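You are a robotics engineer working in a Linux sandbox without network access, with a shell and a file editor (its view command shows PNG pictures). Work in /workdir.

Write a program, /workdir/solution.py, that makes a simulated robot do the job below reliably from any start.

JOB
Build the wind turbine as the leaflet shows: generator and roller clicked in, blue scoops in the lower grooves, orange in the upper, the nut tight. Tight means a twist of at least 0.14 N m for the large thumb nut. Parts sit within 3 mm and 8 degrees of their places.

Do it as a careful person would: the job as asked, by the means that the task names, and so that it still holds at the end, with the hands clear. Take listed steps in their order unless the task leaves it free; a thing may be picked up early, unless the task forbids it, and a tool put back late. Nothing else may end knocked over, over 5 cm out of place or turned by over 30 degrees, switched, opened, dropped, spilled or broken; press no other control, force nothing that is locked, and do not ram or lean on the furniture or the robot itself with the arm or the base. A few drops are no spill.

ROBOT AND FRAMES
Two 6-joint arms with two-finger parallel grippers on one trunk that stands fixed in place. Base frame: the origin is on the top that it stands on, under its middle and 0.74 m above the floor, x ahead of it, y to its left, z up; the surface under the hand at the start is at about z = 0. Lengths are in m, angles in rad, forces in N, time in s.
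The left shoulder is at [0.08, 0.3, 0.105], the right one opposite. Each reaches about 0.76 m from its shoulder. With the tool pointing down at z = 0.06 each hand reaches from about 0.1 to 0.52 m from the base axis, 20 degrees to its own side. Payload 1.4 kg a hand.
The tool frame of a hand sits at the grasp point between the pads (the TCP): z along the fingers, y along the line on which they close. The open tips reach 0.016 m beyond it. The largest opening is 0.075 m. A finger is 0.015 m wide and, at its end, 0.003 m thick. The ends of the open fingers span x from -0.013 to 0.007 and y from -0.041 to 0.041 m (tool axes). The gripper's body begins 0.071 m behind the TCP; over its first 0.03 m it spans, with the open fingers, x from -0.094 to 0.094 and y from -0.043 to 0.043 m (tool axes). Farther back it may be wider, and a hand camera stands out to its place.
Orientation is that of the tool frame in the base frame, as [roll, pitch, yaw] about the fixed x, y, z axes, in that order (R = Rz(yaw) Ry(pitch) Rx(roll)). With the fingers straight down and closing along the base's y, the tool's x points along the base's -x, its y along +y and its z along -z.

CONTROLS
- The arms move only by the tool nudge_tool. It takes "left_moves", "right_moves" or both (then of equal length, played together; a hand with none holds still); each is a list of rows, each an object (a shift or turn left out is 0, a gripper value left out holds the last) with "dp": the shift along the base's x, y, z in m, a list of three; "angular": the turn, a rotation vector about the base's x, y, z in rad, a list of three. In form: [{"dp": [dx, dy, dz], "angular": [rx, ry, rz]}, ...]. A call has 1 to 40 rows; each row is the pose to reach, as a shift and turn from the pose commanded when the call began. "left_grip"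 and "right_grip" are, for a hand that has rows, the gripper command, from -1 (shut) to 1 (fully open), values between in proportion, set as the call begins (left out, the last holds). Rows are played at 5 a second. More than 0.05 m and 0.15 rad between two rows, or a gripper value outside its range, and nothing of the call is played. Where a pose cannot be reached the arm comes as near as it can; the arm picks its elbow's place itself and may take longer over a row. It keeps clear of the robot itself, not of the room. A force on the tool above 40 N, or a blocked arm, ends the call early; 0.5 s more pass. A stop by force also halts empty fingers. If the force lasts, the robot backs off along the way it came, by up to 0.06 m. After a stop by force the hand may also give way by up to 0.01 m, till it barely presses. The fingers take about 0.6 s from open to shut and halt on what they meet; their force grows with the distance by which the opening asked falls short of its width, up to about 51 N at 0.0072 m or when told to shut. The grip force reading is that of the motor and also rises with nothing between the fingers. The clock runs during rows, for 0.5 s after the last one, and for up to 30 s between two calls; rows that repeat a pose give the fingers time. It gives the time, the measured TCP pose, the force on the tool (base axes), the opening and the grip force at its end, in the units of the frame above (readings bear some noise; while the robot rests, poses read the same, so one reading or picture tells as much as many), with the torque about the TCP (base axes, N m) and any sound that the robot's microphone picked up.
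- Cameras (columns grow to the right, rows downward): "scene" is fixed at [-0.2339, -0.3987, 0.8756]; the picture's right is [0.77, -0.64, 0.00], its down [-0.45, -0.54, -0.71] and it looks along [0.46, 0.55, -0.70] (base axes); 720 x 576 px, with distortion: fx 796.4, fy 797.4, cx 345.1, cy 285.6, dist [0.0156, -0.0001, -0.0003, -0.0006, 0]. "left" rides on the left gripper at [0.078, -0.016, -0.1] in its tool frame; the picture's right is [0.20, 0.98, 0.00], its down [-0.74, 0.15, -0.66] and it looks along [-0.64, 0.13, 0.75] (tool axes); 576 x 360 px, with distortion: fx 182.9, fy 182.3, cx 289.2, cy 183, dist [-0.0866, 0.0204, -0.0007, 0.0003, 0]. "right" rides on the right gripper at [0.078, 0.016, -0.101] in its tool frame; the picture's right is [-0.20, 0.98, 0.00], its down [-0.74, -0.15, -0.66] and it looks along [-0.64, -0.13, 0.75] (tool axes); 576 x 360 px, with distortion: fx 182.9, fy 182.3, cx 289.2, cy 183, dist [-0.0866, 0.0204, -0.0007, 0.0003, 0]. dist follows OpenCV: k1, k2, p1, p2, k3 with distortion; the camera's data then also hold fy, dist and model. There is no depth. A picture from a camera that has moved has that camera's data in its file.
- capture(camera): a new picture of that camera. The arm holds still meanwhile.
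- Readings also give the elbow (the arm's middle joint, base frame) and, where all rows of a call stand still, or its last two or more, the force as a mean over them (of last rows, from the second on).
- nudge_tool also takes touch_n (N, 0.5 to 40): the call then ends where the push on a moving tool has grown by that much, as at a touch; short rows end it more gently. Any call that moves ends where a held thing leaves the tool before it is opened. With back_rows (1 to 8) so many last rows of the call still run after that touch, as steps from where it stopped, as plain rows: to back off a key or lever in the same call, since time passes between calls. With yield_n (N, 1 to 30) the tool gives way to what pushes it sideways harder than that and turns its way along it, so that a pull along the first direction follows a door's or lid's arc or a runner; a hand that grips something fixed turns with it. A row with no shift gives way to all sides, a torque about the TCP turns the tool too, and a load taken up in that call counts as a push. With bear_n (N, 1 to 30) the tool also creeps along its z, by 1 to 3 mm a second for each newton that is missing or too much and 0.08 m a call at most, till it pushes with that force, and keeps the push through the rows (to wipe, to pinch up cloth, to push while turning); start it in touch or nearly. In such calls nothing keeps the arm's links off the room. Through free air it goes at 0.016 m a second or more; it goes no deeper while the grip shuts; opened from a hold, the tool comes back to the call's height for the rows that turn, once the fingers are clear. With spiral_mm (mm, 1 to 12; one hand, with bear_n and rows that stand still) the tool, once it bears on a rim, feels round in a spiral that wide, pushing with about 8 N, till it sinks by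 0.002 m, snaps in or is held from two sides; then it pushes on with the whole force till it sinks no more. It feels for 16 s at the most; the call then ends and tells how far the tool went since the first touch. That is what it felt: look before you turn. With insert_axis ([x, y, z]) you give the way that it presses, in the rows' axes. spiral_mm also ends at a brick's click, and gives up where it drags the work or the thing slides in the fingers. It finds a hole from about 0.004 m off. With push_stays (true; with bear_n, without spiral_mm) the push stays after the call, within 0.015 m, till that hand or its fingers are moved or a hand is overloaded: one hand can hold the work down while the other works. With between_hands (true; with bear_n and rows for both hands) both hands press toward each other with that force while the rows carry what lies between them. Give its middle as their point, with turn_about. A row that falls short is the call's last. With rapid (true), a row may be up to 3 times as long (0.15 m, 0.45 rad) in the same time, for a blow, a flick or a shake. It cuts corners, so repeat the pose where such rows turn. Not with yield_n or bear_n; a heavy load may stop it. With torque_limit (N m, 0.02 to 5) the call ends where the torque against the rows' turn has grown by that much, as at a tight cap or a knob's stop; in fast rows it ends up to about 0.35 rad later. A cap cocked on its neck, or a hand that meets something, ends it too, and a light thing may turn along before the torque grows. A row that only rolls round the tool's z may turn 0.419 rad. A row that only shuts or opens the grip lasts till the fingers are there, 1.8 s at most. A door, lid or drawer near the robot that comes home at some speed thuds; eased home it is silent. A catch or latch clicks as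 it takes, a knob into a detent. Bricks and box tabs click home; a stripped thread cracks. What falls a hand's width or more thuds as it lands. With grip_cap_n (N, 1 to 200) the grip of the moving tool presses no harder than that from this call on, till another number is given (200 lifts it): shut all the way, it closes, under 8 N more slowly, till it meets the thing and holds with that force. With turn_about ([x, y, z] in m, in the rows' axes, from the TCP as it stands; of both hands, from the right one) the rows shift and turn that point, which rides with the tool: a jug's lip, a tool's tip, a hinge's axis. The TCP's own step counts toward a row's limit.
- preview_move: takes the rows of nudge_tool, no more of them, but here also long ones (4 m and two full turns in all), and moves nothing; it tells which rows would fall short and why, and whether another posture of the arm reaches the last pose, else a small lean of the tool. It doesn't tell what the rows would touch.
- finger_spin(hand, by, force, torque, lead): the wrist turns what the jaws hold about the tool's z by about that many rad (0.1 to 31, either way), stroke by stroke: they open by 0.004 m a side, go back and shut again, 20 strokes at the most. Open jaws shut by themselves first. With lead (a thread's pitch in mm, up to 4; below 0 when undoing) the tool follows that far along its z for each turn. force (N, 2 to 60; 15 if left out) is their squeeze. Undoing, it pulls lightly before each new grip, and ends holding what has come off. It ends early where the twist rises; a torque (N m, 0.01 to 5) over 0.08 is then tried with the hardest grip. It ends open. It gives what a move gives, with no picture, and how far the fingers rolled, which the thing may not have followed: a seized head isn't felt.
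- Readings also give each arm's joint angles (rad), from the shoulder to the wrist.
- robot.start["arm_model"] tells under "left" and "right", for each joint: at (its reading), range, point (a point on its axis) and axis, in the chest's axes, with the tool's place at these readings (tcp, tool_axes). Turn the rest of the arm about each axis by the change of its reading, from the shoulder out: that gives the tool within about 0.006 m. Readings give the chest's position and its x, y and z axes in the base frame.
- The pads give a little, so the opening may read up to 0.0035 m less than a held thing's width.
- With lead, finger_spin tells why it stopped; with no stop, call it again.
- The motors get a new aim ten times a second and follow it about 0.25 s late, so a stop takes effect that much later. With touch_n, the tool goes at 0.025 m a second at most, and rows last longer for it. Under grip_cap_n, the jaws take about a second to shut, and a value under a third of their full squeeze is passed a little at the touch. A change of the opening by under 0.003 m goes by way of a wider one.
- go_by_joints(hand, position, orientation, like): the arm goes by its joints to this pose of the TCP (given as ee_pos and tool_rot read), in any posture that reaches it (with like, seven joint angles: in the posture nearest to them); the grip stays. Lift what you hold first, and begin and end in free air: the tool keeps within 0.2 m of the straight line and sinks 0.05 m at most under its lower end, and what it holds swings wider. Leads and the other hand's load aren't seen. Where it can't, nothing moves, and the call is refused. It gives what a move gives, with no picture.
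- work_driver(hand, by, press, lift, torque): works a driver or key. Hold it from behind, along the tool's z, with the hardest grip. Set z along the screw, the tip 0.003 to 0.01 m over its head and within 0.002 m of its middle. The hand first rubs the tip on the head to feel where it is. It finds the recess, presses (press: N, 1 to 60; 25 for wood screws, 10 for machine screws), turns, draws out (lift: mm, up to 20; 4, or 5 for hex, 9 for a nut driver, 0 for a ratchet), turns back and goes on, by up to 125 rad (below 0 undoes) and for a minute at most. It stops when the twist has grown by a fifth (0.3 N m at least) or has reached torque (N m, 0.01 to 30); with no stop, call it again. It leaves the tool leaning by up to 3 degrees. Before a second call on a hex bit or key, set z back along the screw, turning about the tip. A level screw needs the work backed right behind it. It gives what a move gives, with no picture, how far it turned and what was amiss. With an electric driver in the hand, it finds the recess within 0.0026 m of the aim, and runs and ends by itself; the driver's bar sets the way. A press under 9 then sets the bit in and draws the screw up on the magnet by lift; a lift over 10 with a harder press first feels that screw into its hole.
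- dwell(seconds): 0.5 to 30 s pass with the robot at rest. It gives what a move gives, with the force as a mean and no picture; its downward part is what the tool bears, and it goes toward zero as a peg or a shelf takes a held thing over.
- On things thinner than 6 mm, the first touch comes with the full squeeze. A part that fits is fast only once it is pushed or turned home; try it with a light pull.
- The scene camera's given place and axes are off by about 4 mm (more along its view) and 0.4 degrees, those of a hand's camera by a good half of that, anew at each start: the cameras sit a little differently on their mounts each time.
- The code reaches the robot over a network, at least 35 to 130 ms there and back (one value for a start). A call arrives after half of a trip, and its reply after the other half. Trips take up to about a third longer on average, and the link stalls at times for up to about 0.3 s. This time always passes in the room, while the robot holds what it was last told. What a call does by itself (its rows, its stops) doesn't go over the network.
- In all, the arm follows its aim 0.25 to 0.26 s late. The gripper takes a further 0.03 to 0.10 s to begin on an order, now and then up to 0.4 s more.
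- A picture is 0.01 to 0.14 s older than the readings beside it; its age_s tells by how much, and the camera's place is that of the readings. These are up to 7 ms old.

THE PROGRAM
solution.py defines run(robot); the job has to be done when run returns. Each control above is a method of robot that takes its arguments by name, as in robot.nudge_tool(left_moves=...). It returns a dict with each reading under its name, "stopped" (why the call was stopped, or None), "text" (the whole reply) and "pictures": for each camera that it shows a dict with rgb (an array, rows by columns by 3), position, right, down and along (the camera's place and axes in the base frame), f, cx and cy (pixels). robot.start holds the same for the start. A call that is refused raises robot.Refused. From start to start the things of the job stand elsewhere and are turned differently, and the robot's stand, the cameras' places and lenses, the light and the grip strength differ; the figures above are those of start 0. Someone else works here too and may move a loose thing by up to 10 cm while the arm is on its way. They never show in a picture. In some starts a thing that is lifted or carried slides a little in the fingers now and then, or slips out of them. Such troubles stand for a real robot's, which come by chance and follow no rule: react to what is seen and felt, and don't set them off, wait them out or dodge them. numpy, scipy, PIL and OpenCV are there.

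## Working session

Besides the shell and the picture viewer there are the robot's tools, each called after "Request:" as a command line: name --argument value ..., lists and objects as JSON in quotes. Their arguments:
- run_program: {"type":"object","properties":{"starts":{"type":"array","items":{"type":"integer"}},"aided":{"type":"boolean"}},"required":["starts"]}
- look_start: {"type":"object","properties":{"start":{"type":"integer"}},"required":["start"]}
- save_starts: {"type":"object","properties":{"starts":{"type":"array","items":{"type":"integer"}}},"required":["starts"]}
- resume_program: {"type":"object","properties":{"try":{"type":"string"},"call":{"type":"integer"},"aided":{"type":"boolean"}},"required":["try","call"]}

Start 0 reads:
time: 0.0
left_ee_pos: [0.3996, 0.2961, 0.1329]
left_tool_rot: [-3.131, 0.007, -3.131]
left_contact_force: [-0.8, -0.5, -0.3]
left_wrist_torque: [0.02, -0.01, -0.02]
left_finger_gap: 0.075
left_grip_force: 0.0
left_joint angles: [0.005, 0.435, 0.0, 1.26, 1.44, 1.56, 0.016]
left_elbow: [0.1911, 0.2991, 0.3438]
right_ee_pos: [0.3977, -0.2968, 0.1318]
right_tool_rot: [3.131, 0.0, 3.133]
right_contact_force: [-0.1, -0.8, 0.6]
right_wrist_torque: [0.02, -0.02, -0.01]
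right_finger_gap: 0.075
right_grip_force: 0.0
right_joint angles: [0.003, 0.433, 0.0, 1.271, 1.438, 1.56, 0.012]
right_elbow: [0.1909, -0.3, 0.345]
chest position: [-0.0001, 0.0002, 0.105]
chest axes: [[1.0, 0.0, 0.0], [0.0, 1.0, 0.0], [0.0, 0.0, 1.0]]
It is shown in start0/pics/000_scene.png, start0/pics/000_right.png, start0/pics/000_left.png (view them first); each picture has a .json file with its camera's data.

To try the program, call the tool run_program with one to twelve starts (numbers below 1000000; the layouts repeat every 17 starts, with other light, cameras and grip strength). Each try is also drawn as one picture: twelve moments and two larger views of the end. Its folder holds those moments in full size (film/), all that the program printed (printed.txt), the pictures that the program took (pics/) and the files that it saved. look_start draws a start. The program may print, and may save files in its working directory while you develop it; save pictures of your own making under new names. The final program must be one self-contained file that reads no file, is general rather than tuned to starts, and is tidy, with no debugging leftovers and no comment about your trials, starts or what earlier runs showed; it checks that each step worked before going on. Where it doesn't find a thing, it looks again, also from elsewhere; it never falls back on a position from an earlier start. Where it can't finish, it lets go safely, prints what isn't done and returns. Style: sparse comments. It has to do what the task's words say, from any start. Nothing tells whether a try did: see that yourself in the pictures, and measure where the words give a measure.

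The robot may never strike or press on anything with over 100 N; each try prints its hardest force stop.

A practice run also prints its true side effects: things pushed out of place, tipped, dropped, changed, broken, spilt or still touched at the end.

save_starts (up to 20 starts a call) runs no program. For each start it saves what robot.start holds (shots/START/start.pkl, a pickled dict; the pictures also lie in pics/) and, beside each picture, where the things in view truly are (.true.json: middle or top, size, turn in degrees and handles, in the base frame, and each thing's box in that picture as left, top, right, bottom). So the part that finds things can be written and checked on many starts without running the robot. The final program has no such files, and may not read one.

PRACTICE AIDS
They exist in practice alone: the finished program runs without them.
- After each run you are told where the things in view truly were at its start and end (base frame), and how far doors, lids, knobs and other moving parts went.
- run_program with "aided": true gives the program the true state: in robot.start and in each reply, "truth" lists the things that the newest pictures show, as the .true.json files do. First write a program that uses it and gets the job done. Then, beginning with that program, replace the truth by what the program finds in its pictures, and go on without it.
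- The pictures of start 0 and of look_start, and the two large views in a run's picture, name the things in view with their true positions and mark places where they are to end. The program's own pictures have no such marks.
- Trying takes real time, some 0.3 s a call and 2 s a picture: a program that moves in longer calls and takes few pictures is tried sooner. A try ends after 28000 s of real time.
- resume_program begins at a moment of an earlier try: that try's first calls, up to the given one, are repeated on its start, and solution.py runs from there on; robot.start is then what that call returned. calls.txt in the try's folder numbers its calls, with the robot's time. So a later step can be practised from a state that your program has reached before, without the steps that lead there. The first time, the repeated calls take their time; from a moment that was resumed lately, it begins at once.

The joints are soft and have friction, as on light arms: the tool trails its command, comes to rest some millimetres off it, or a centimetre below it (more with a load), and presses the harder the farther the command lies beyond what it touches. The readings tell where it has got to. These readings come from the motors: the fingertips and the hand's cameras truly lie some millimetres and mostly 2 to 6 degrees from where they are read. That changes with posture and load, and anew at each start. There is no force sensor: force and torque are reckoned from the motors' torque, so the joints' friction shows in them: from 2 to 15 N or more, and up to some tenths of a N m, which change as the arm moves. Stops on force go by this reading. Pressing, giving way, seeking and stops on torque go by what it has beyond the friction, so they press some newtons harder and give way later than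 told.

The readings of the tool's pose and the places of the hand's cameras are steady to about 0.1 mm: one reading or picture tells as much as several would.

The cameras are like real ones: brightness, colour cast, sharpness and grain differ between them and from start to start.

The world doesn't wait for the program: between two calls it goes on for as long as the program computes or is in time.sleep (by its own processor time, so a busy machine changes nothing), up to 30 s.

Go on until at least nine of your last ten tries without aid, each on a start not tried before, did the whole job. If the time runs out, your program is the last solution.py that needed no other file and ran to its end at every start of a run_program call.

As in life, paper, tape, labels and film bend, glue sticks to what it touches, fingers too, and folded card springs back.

```bash
cd /workdir && ls -laR . | head -50 && cat start0/pics/*.json; nproc; free -g; python3 -c "import cv2, numpy, scipy; print(cv2.__version__, numpy.__version__, scipy.__version__)"
```

```text
.:
total 16
drwxr-xr-x  4 agent agent 4096 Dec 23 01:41 .
drwxr-xr-x 22 root  root  4096 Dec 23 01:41 ..
drwxr-xr-x  2 agent agent 4096 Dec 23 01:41 pics
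drwxr-xr-x  3 agent agent 4096 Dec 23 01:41 start0

./pics:
total 8
drwxr-xr-x 2 agent agent 4096 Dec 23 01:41 .
drwxr-xr-x 4 agent agent 4096 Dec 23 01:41 ..

./start0:
total 12
drwxr-xr-x 3 agent agent 4096 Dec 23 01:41 .
drwxr-xr-x 4 agent agent 4096 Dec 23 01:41 ..
drwxr-xr-x 2 agent agent 4096 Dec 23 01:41 pics

./start0/pics:
total 1176
drwxr-xr-x 2 agent agent   4096 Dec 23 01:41 .
drwxr-xr-x 3 agent agent   4096 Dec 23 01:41 ..
-rw-r--r-- 1 agent agent    278 Jan  1  1970 000_left.json
-rw-r--r-- 1 agent agent 337570 Jan  1  1970 000_left.png
-rw-r--r-- 1 agent agent    277 Jan  1  1970 000_right.json
-rw-r--r-- 1 agent agent 288772 Jan  1  1970 000_right.png
-rw-r--r-- 1 agent agent    280 Jan  1  1970 000_scene.json
-rw-r--r-- 1 agent agent 551673 Jan  1  1970 000_scene.png
{"position": [0.3204, 0.2803, 0.2331], "right": [-0.2135, 0.9769, -0.0109], "down": [0.7318, 0.1672, 0.6607], "along": [0.6473, 0.1331, -0.7506], "f": 182.9, "cx": 289.2, "cy": 183.0, "fy": 182.3, "dist": [-0.0866, 0.0204, -0.0007, 0.0003, 0], "model": "radial", "age_s": 0.044}{"position": [0.3199, -0.2806, 0.2328], "right": [0.2113, 0.9774, 0.0102], "down": [0.7366, -0.1661, 0.6556], "along": [0.6425, -0.131, -0.755], "f": 182.9, "cx": 289.2, "cy": 183.0, "fy": 182.3, "dist": [-0.0866, 0.0204, -0.0007, 0.0003, 0], "model": "radial", "age_s": 0.031}{"position": [-0.2339, -0.3987, 0.8756], "right": [0.7669, -0.6418, 0.0], "down": [-0.4489, -0.5364, -0.7147], "along": [0.4587, 0.5481, -0.6994], "f": 796.4, "cx": 345.1, "cy": 285.6, "fy": 797.4, "dist": [0.0156, -0.0001, -0.0003, -0.0006, 0], "model": "radial", "age_s": 0.085}2
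               total        used        free      shared  buff/cache   available
Mem:               3           0           3           0           0           3
Swap:              0           0           0
4.12.0 2.3.5 1.16.1
```

View /workdir/start0/pics/000_scene.png

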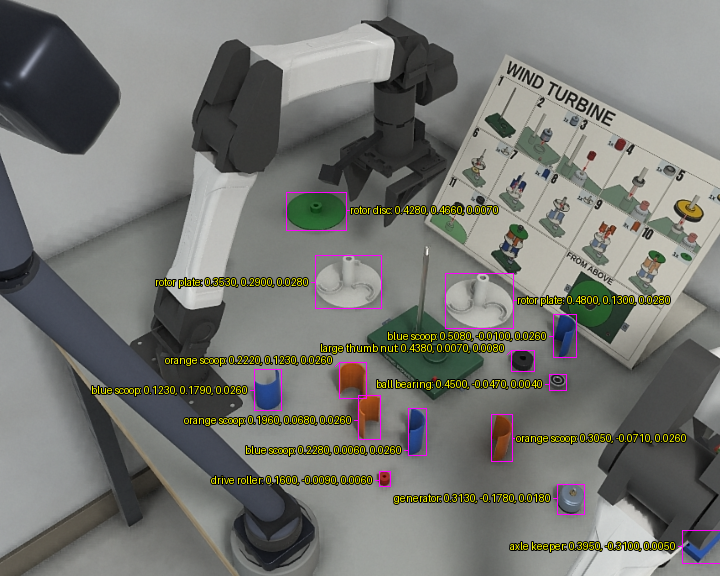

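View /workdir/start0/pics/000_right.png

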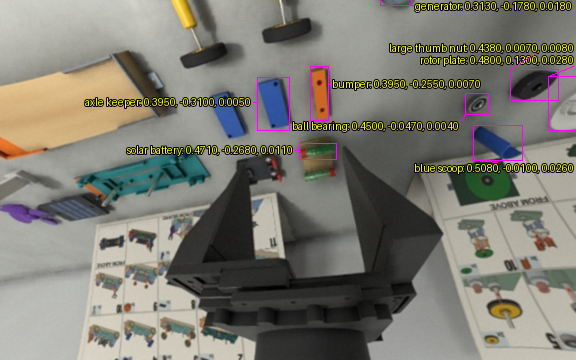

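View /workdir/start0/pics/000_left.png

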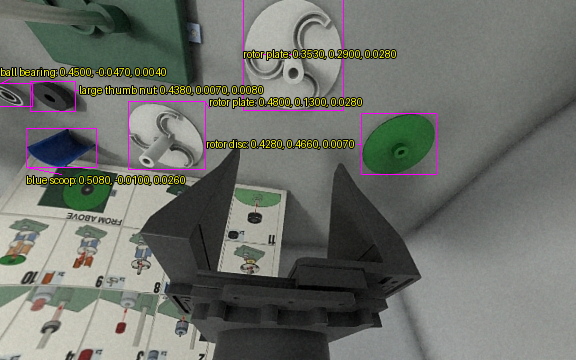

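Request:
save_starts --starts '[0,1,2,3,4,5,6,7,8,9,10,11,12,13,14,15,16]'

```text
shots/0: start.pkl, pics/000_scene.true.json, pics/000_right.true.json, pics/000_left.true.json
shots/1: start.pkl, pics/000_scene.true.json, pics/000_right.true.json, pics/000_left.true.json
shots/2: start.pkl, pics/000_scene.true.json, pics/000_right.true.json, pics/000_left.true.json
shots/3: start.pkl, pics/000_scene.true.json, pics/000_right.true.json, pics/000_left.true.json
shots/4: start.pkl, pics/000_scene.true.json, pics/000_right.true.json, pics/000_left.true.json
shots/5: start.pkl, pics/000_scene.true.json, pics/000_right.true.json, pics/000_left.true.json
shots/6: start.pkl, pics/000_scene.true.json, pics/000_right.true.json, pics/000_left.true.json
shots/7: start.pkl, pics/000_scene.true.json, pics/000_right.true.json, pics/000_left.true.json
shots/8: start.pkl, pics/000_scene.true.json, pics/000_right.true.json, pics/000_left.true.json
shots/9: start.pkl, pics/000_scene.true.json, pics/000_right.true.json, pics/000_left.true.json
shots/10: start.pkl, pics/000_scene.true.json, pics/000_right.true.json, pics/000_left.true.json
shots/11: start.pkl, pics/000_scene.true.json, pics/000_right.true.json, pics/000_left.true.json
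shots/12: start.pkl, pics/000_scene.true.json, pics/000_right.true.json, pics/000_left.true.json
shots/13: start.pkl, pics/000_scene.true.json, pics/000_right.true.json, pics/000_left.true.json
shots/14: start.pkl, pics/000_scene.true.json, pics/000_right.true.json, pics/000_left.true.json
shots/15: start.pkl, pics/000_scene.true.json, pics/000_right.true.json, pics/000_left.true.json
shots/16: start.pkl, pics/000_scene.true.json, pics/000_right.true.json, pics/000_left.true.json
```

```bash
cd /workdir && ls -la shots/0 shots/0/pics; for c in scene right left; do echo; echo $c; cat shots/0/pics/000_$c.true.json; done; python3 -c "
import pickle
d=pickle.load(open('shots/0/start.pkl','rb'))
for k,v in d.items():
    if k=='pictures':
        for c,p in v.items():
            print(c,{kk:(vv.shape if kk=='rgb' else vv) for kk,vv in p.items()})
    else: print(k,repr(v))
"
```

```text
shots/0:
total 2448
drwxr-xr-x  3 agent agent    4096 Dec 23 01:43 .
drwxr-xr-x 19 agent agent    4096 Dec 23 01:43 ..
drwxr-xr-x  2 agent agent    4096 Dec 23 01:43 pics
-rw-r--r--  1 agent agent 2493320 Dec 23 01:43 start.pkl

shots/0/pics:
total 1184
drwxr-xr-x 2 agent agent   4096 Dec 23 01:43 .
drwxr-xr-x 3 agent agent   4096 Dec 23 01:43 ..
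-rw-r--r-- 1 agent agent    278 Jan  1  1970 000_left.json
-rw-r--r-- 1 agent agent 345992 Jan  1  1970 000_left.png
-rw-r--r-- 1 agent agent   2464 Jan  1  1970 000_left.true.json
-rw-r--r-- 1 agent agent    277 Jan  1  1970 000_right.json
-rw-r--r-- 1 agent agent 282632 Jan  1  1970 000_right.png
-rw-r--r-- 1 agent agent   2522 Jan  1  1970 000_right.true.json
-rw-r--r-- 1 agent agent    280 Jan  1  1970 000_scene.json
-rw-r--r-- 1 agent agent 542308 Jan  1  1970 000_scene.png
-rw-r--r-- 1 agent agent   2704 Jan  1  1970 000_scene.true.json

scene
{"time_s": 0.0, "things": [{"name": "ball bearing", "centre": [0.45, -0.047, 0.004], "size": [0.022, 0.022, 0.008], "yaw": 93.0, "tilt": 0, "foot_top_z": [0.0, 0.008], "box": [549, 374, 566, 390]}, {"name": "rotor plate", "centre": [0.353, 0.29, 0.028], "size": [0.104, 0.104, 0.056], "yaw": -89.0, "tilt": 0, "foot_top_z": [0.0, 0.056], "box": [315, 255, 381, 308]}, {"name": "blue scoop", "centre": [0.123, 0.179, 0.026], "size": [0.036, 0.018, 0.052], "yaw": 180.0, "tilt": 0, "foot_top_z": [0.0, 0.052], "box": [254, 369, 281, 410]}, {"name": "blue scoop", "centre": [0.508, -0.01, 0.026], "size": [0.036, 0.018, 0.052], "yaw": -128.0, "tilt": 0, "foot_top_z": [0.0, 0.052], "box": [553, 314, 576, 357]}, {"name": "blue scoop", "centre": [0.228, 0.006, 0.026], "size": [0.036, 0.018, 0.052], "yaw": -135.0, "tilt": 0, "foot_top_z": [0.0, 0.052], "box": [408, 408, 426, 455]}, {"name": "rotor plate", "centre": [0.48, 0.13, 0.028], "size": [0.104, 0.104, 0.056], "yaw": -90.0, "tilt": 0, "foot_top_z": [0.0, 0.056], "box": [445, 273, 513, 328]}, {"name": "orange scoop", "centre": [0.305, -0.071, 0.026], "size": [0.036, 0.018, 0.052], "yaw": -134.0, "tilt": 0, "foot_top_z": [0.0, 0.052], "box": [491, 414, 512, 461]}, {"name": "orange scoop",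 "centre": [0.196, 0.068, 0.026], "size": [0.036, 0.018, 0.052], "yaw": 14.0, "tilt": 0, "foot_top_z": [0.0, 0.052], "box": [358, 395, 380, 439]}, {"name": "orange scoop", "centre": [0.222, 0.123, 0.026], "size": [0.036, 0.018, 0.052], "yaw": -55.0, "tilt": 0, "foot_top_z": [0.0, 0.052], "box": [339, 362, 366, 398]}, {"name": "rotor disc", "centre": [0.428, 0.466, 0.007], "size": [0.104, 0.104, 0.014], "yaw": -172.0, "tilt": 0, "foot_top_z": [0.0, 0.014], "box": [286, 192, 346, 230]}, {"name": "generator", "centre": [0.313, -0.178, 0.018], "size": [0.028, 0.028, 0.035], "yaw": -62.0, "tilt": 0, "foot_top_z": [0.0, 0.035], "box": [557, 484, 584, 514]}, {"name": "drive roller", "centre": [0.16, -0.009, 0.006], "size": [0.014, 0.014, 0.012], "yaw": -71.0, "tilt": 0, "foot_top_z": [0.0, 0.012], "box": [379, 471, 390, 486]}, {"name": "large thumb nut", "centre": [0.438, 0.007, 0.008], "size": [0.03, 0.03, 0.015], "yaw": -77.0, "tilt": 0, "foot_top_z": [0.0, 0.015], "box": [511, 350, 534, 371]}, {"name": "axle keeper", "centre": [0.395, -0.31, 0.005], "size": [0.024, 0.056, 0.01], "yaw": -90.0, "tilt": 0, "foot_top_z": [0.0, 0.01], "box": [682, 530, 722, 563]}, {"name": "bumper", "centre": [0.395, -0.255, 0.007], "size": [0.014, 0.056, 0.014], "yaw": -90.0, "tilt": 0, "foot_top_z": [0.0, 0.014]}, {"name": "solar battery", "centre": [0.471, -0.268, 0.011], "size": [0.05, 0.014, 0.014], "yaw": 90.0, "tilt": 7, "foot_top_z": [0.003, 0.019]}]}
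right
{"time_s": 0.0, "things": [{"name": "ball bearing", "centre": [0.45, -0.047, 0.004], "size": [0.022, 0.022, 0.008], "yaw": 93.0, "tilt": 0, "foot_top_z": [0.0, 0.008], "box": [465, 93, 488, 114]}, {"name": "rotor plate", "centre": [0.353, 0.29, 0.028], "size": [0.104, 0.104, 0.056], "yaw": -89.0, "tilt": 0, "foot_top_z": [0.0, 0.056]}, {"name": "blue scoop", "centre": [0.123, 0.179, 0.026], "size": [0.036, 0.018, 0.052], "yaw": 180.0, "tilt": 0, "foot_top_z": [0.0, 0.052]}, {"name": "blue scoop", "centre": [0.508, -0.01, 0.026], "size": [0.036, 0.018, 0.052], "yaw": -128.0, "tilt": 0, "foot_top_z": [0.0, 0.052], "box": [473, 125, 522, 160]}, {"name": "blue scoop", "centre": [0.228, 0.006, 0.026], "size": [0.036, 0.018, 0.052], "yaw": -135.0, "tilt": 0, "foot_top_z": [0.0, 0.052]}, {"name": "rotor plate", "centre": [0.48, 0.13, 0.028], "size": [0.104, 0.104, 0.056], "yaw": -90.0, "tilt": 0, "foot_top_z": [0.0, 0.056], "box": [548, 76, 598, 130]}, {"name": "orange scoop", "centre": [0.305, -0.071, 0.026], "size": [0.036, 0.018, 0.052], "yaw": -134.0, "tilt": 0, "foot_top_z": [0.0, 0.052]}, {"name": "orange scoop", "centre": [0.196, 0.068, 0.026], "size": [0.036, 0.018, 0.052], "yaw": 14.0, "tilt": 0, "foot_top_z": [0.0, 0.052]}, {"name": "orange scoop", "centre": [0.222, 0.123, 0.026], "size": [0.036, 0.018, 0.052], "yaw": -55.0, "tilt": 0, "foot_top_z": [0.0, 0.052]}, {"name": "rotor disc", "centre": [0.428, 0.466, 0.007], "size": [0.104, 0.104, 0.014], "yaw": -172.0, "tilt": 0, "foot_top_z": [0.0, 0.014]}, {"name": "generator", "centre": [0.313, -0.178, 0.018], "size": [0.028, 0.028, 0.035], "yaw": -62.0, "tilt": 0, "foot_top_z": [0.0, 0.035], "box": [380, -2, 411, 5]}, {"name": "drive roller", "centre": [0.16, -0.009, 0.006], "size": [0.014, 0.014, 0.012], "yaw":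 -71.0, "tilt": 0, "foot_top_z": [0.0, 0.012]}, {"name": "large thumb nut", "centre": [0.438, 0.007, 0.008], "size": [0.03, 0.03, 0.015], "yaw": -77.0, "tilt": 0, "foot_top_z": [0.0, 0.015], "box": [510, 69, 558, 100]}, {"name": "axle keeper", "centre": [0.395, -0.31, 0.005], "size": [0.024, 0.056, 0.01], "yaw": -90.0, "tilt": 0, "foot_top_z": [0.0, 0.01], "box": [257, 77, 289, 130]}, {"name": "bumper", "centre": [0.395, -0.255, 0.007], "size": [0.014, 0.056, 0.014], "yaw": -90.0, "tilt": 0, "foot_top_z": [0.0, 0.014], "box": [310, 66, 328, 120]}, {"name": "solar battery", "centre": [0.471, -0.268, 0.011], "size": [0.05, 0.014, 0.014], "yaw": 90.0, "tilt": 7, "foot_top_z": [0.003, 0.019], "box": [299, 143, 336, 159]}]}
left
{"time_s": 0.0, "things": [{"name": "ball bearing", "centre": [0.45, -0.047, 0.004], "size": [0.022, 0.022, 0.008], "yaw": 93.0, "tilt": 0, "foot_top_z": [0.0, 0.008], "box": [-11, 83, 32, 106]}, {"name": "rotor plate", "centre": [0.353, 0.29, 0.028], "size": [0.104, 0.104, 0.056], "yaw": -89.0, "tilt": 0, "foot_top_z": [0.0, 0.056], "box": [243, -1, 343, 110]}, {"name": "blue scoop", "centre": [0.123, 0.179, 0.026], "size": [0.036, 0.018, 0.052], "yaw": 180.0, "tilt": 0, "foot_top_z": [0.0, 0.052]}, {"name": "blue scoop", "centre": [0.508, -0.01, 0.026], "size": [0.036, 0.018, 0.052], "yaw": -128.0, "tilt": 0, "foot_top_z": [0.0, 0.052], "box": [26, 128, 96, 167]}, {"name": "blue scoop", "centre": [0.228, 0.006, 0.026], "size": [0.036, 0.018, 0.052], "yaw": -135.0, "tilt": 0, "foot_top_z": [0.0, 0.052]}, {"name": "rotor plate", "centre": [0.48, 0.13, 0.028], "size": [0.104, 0.104, 0.056], "yaw": -90.0, "tilt": 0, "foot_top_z": [0.0, 0.056], "box": [128, 101, 205, 169]}, {"name": "orange scoop", "centre": [0.305, -0.071, 0.026], "size": [0.036, 0.018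, 0.052], "yaw": -134.0, "tilt": 0, "foot_top_z": [0.0, 0.052]}, {"name": "orange scoop", "centre": [0.196, 0.068, 0.026], "size": [0.036, 0.018, 0.052], "yaw": 14.0, "tilt": 0, "foot_top_z": [0.0, 0.052]}, {"name": "orange scoop", "centre": [0.222, 0.123, 0.026], "size": [0.036, 0.018, 0.052], "yaw": -55.0, "tilt": 0, "foot_top_z": [0.0, 0.052]}, {"name": "rotor disc", "centre": [0.428, 0.466, 0.007], "size": [0.104, 0.104, 0.014], "yaw": -172.0, "tilt": 0, "foot_top_z": [0.0, 0.014], "box": [361, 113, 436, 174]}, {"name": "generator", "centre": [0.313, -0.178, 0.018], "size": [0.028, 0.028, 0.035], "yaw": -62.0, "tilt": 0, "foot_top_z": [0.0, 0.035]}, {"name": "drive roller", "centre": [0.16, -0.009, 0.006], "size": [0.014, 0.014, 0.012], "yaw": -71.0, "tilt": 0, "foot_top_z": [0.0, 0.012]}, {"name": "large thumb nut", "centre": [0.438, 0.007, 0.008], "size": [0.03, 0.03, 0.015], "yaw": -77.0, "tilt": 0, "foot_top_z": [0.0, 0.015], "box": [30, 81, 75, 111]}, {"name": "axle keeper", "centre": [0.395, -0.31, 0.005], "size": [0.024, 0.056, 0.01], "yaw": -90.0, "tilt": 0, "foot_top_z": [0.0, 0.01]}, {"name": "bumper", "centre": [0.395, -0.255, 0.007], "size": [0.014, 0.056, 0.014], "yaw": -90.0, "tilt": 0, "foot_top_z": [0.0, 0.014]}, {"name": "solar battery", "centre": [0.471, -0.268, 0.011], "size": [0.05, 0.014, 0.014], "yaw": 90.0, "tilt": 7, "foot_top_z": [0.003, 0.019]}]}stopped None
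text 'time: 0.0\nleft_ee_pos: [0.3996, 0.2961, 0.1329]\nleft_tool_rot: [-3.131, 0.007, -3.131]\nleft_contact_force: [-0.8, -0.5, -0.3]\nleft_wrist_torque: [0.02, -0.01, -0.02]\nleft_finger_gap: 0.075\nleft_grip_force: 0.0\nleft_joint angles: [0.005, 0.435, 0.0, 1.26, 1.44, 1.56, 0.016]\nleft_elbow: [0.1911, 0.2991, 0.3438]\nright_ee_pos: [0.3977, -0.2968, 0.1318]\nright_tool_rot: [3.131, 0.0, 3.133]\nright_contact_force: [-0.1, -0.8, 0.6]\nright_wrist_torque: [0.02, -0.02, -0.01]\nright_finger_gap: 0.075\nright_grip_force: 0.0\nright_joint angles: [0.003, 0.433, 0.0, 1.271, 1.438, 1.56, 0.012]\nright_elbow: [0.1909, -0.3, 0.345]\nchest position: [-0.0001, 0.0002, 0.105]\nchest axes: [[1.0, 0.0, 0.0], [0.0, 1.0, 0.0], [0.0, 0.0, 1.0]]'
time 0.0
left_ee_pos [0.3996, 0.2961, 0.1329]
left_tool_rot [-3.131, 0.007, -3.131]
left_contact_force [-0.8, -0.5, -0.3]
left_wrist_torque [0.02, -0.01, -0.02]
left_finger_gap 0.075
left_grip_force 0.0
left_joint angles [0.005, 0.435, 0.0, 1.26, 1.44, 1.56, 0.016]
left_elbow [0.1911, 0.2991, 0.3438]
right_ee_pos [0.3977, -0.2968, 0.1318]
right_tool_rot [3.131, 0.0, 3.133]
right_contact_force [-0.1, -0.8, 0.6]
right_wrist_torque [0.02, -0.02, -0.01]
right_finger_gap 0.075
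right_grip_force 0.0
right_joint angles [0.003, 0.433, 0.0, 1.271, 1.438, 1.56, 0.012]
right_elbow [0.1909, -0.3, 0.345]
chest position [-0.0001, 0.0002, 0.105]
chest axes [[1.0, 0.0, 0.0], [0.0, 1.0, 0.0], [0.0, 0.0, 1.0]]
scene {'position': array([-0.2339, -0.3987,  0.8756]), 'right': array([ 0.7669, -0.6418,  0.    ]), 'down': array([-0.4489, -0.5364, -0.7147]), 'along': array([ 0.4587,  0.5481, -0.6994]), 'f': 796.4, 'cx': 345.1, 'cy': 285.6, 'fy': 797.4, 'dist': array([ 0.0156, -0.0001, -0.0003, -0.0006,  0.    ]), 'model': 'radial', 'age_s': 0.085, 'rgb': (576, 720, 3)}
right {'position': array([ 0.3199, -0.2806,  0.2328]), 'right': array([0.2113, 0.9774, 0.0102]), 'down': array([ 0.7366, -0.1661,  0.6556]), 'along': array([ 0.6425, -0.131 , -0.755 ]), 'f': 182.9, 'cx': 289.2, 'cy': 183.0, 'fy': 182.3, 'dist': array([-0.0866,  0.0204, -0.0007,  0.0003,  0.    ]), 'model': 'radial', 'age_s': 0.031, 'rgb': (360, 576, 3)}
left {'position': array([0.3204, 0.2803, 0.2331]), 'right': array([-0.2135,  0.9769, -0.0109]), 'down': array([0.7318, 0.1672, 0.6607]), 'along': array([ 0.6473,  0.1331, -0.7506]), 'f': 182.9, 'cx': 289.2, 'cy': 183.0, 'fy': 182.3, 'dist': array([-0.0866,  0.0204, -0.0007,  0.0003,  0.    ]), 'model': 'radial', 'age_s': 0.044, 'rgb': (360, 576, 3)}
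arm_model {'left': {'at': [0.00454, 0.43494, 0.0, 1.26013, 1.43902, 1.56067, 0.01484], 'range': [[-2.58309, 3.01942], [-1.53589, 2.05949], [0.0, 0.0], [0.03491, 3.05433], [-1.53589, 1.53589], [0.03491, 3.10669], [-2.05949, 2.05949]], 'point': [[0.06, 0.3, -0.0409], [0.08, 0.2999, 0.0], [0.08, 0.2999, 0.0], [0.1913, 0.2994, 0.2394], [0.4418, 0.2982, 0.2686], [0.4818, 0.2981, 0.1949], [0.4426, 0.2979, 0.1593]], 'axis': [[0.0, 0.0, -1.0], [0.0045, 1.0, 0.0], [0.0, 0.0, 0.0], [0.0045, 1.0, 0.0], [0.0045, 1.0, 0.0], [1.0, -0.0045, 0.0074], [-0.0073, 0.0102, 0.9999]], 'slides': [False, False, False, False, False, False, False], 'tcp': [0.3996, 0.2961, 0.028], 'tool_axes': [[-0.9999, -0.0103, -0.0072], [-0.0102, 0.9999, -0.0103], [0.0073, -0.0102, -0.9999]]}, 'right': {'at': [0.00332, 0.43249, 0.0, 1.27008, 1.43833, 1.56085, 0.01274], 'range': [[-2.58309, 3.01942], [-1.53589, 2.05949], [0.0, 0.0], [0.03491, 3.05433], [-1.53589, 1.53589], [0.03491, 3.10669], [-2.05949, 2.05949]], 'point': [[0.06, -0.3, -0.0409], [0.08, -0.2999, 0.0], [0.08, -0.2999, 0.0], [0.1907, -0.2996, 0.2397], [0.4414, -0.2987, 0.267], [0.481, -0.2986, 0.193], [0.4415, -0.2984, 0.1577]], 'axis': [[0.0, 0.0, 1.0], [-0.0033, 1.0, 0.0], [0.0, 0.0, 0.0], [-0.0033, 1.0, 0.0], [-0.0033, 1.0, 0.0], [-1.0, -0.0033, -0.0007], [0.0007, 0.0099, -1.0]], 'slides': [False, False, False, False, False, False, False], 'tcp': [0.3976, -0.2967, 0.0267], 'tool_axes': [[-1.0, 0.0094, -0.0006], [0.0094, 0.9999, 0.0099], [0.0007, 0.0099, -1.0]]}}
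```

```bash
cd /workdir && mkdir -p tmp && python3 -c "
import pickle,cv2,numpy as np
d=pickle.load(open('shots/0/start.pkl','rb'))
im=d['pictures']['scene']['rgb'][:,:,::-1]
cv2.imwrite('tmp/a.png',cv2.resize(im[40:380,415:720],None,fx=4,fy=4,interpolation=cv2.INTER_CUBIC))
cv2.imwrite('tmp/b.png',cv2.resize(im[180:530,235:610],None,fx=3.5,fy=3.5,interpolation=cv2.INTER_CUBIC))
ims=[pickle.load(open(f'shots/{i}/start.pkl','rb'))['pictures']['scene']['rgb'][:,:,::-1] for i in range(1,17)]
for k in range(4):
    q=ims[4*k:4*k+4]
    cv2.imwrite(f'tmp/s{k}.png',np.vstack([np.hstack(q[:2]),np.hstack(q[2:])]))
"

```

```text
(no output)
```

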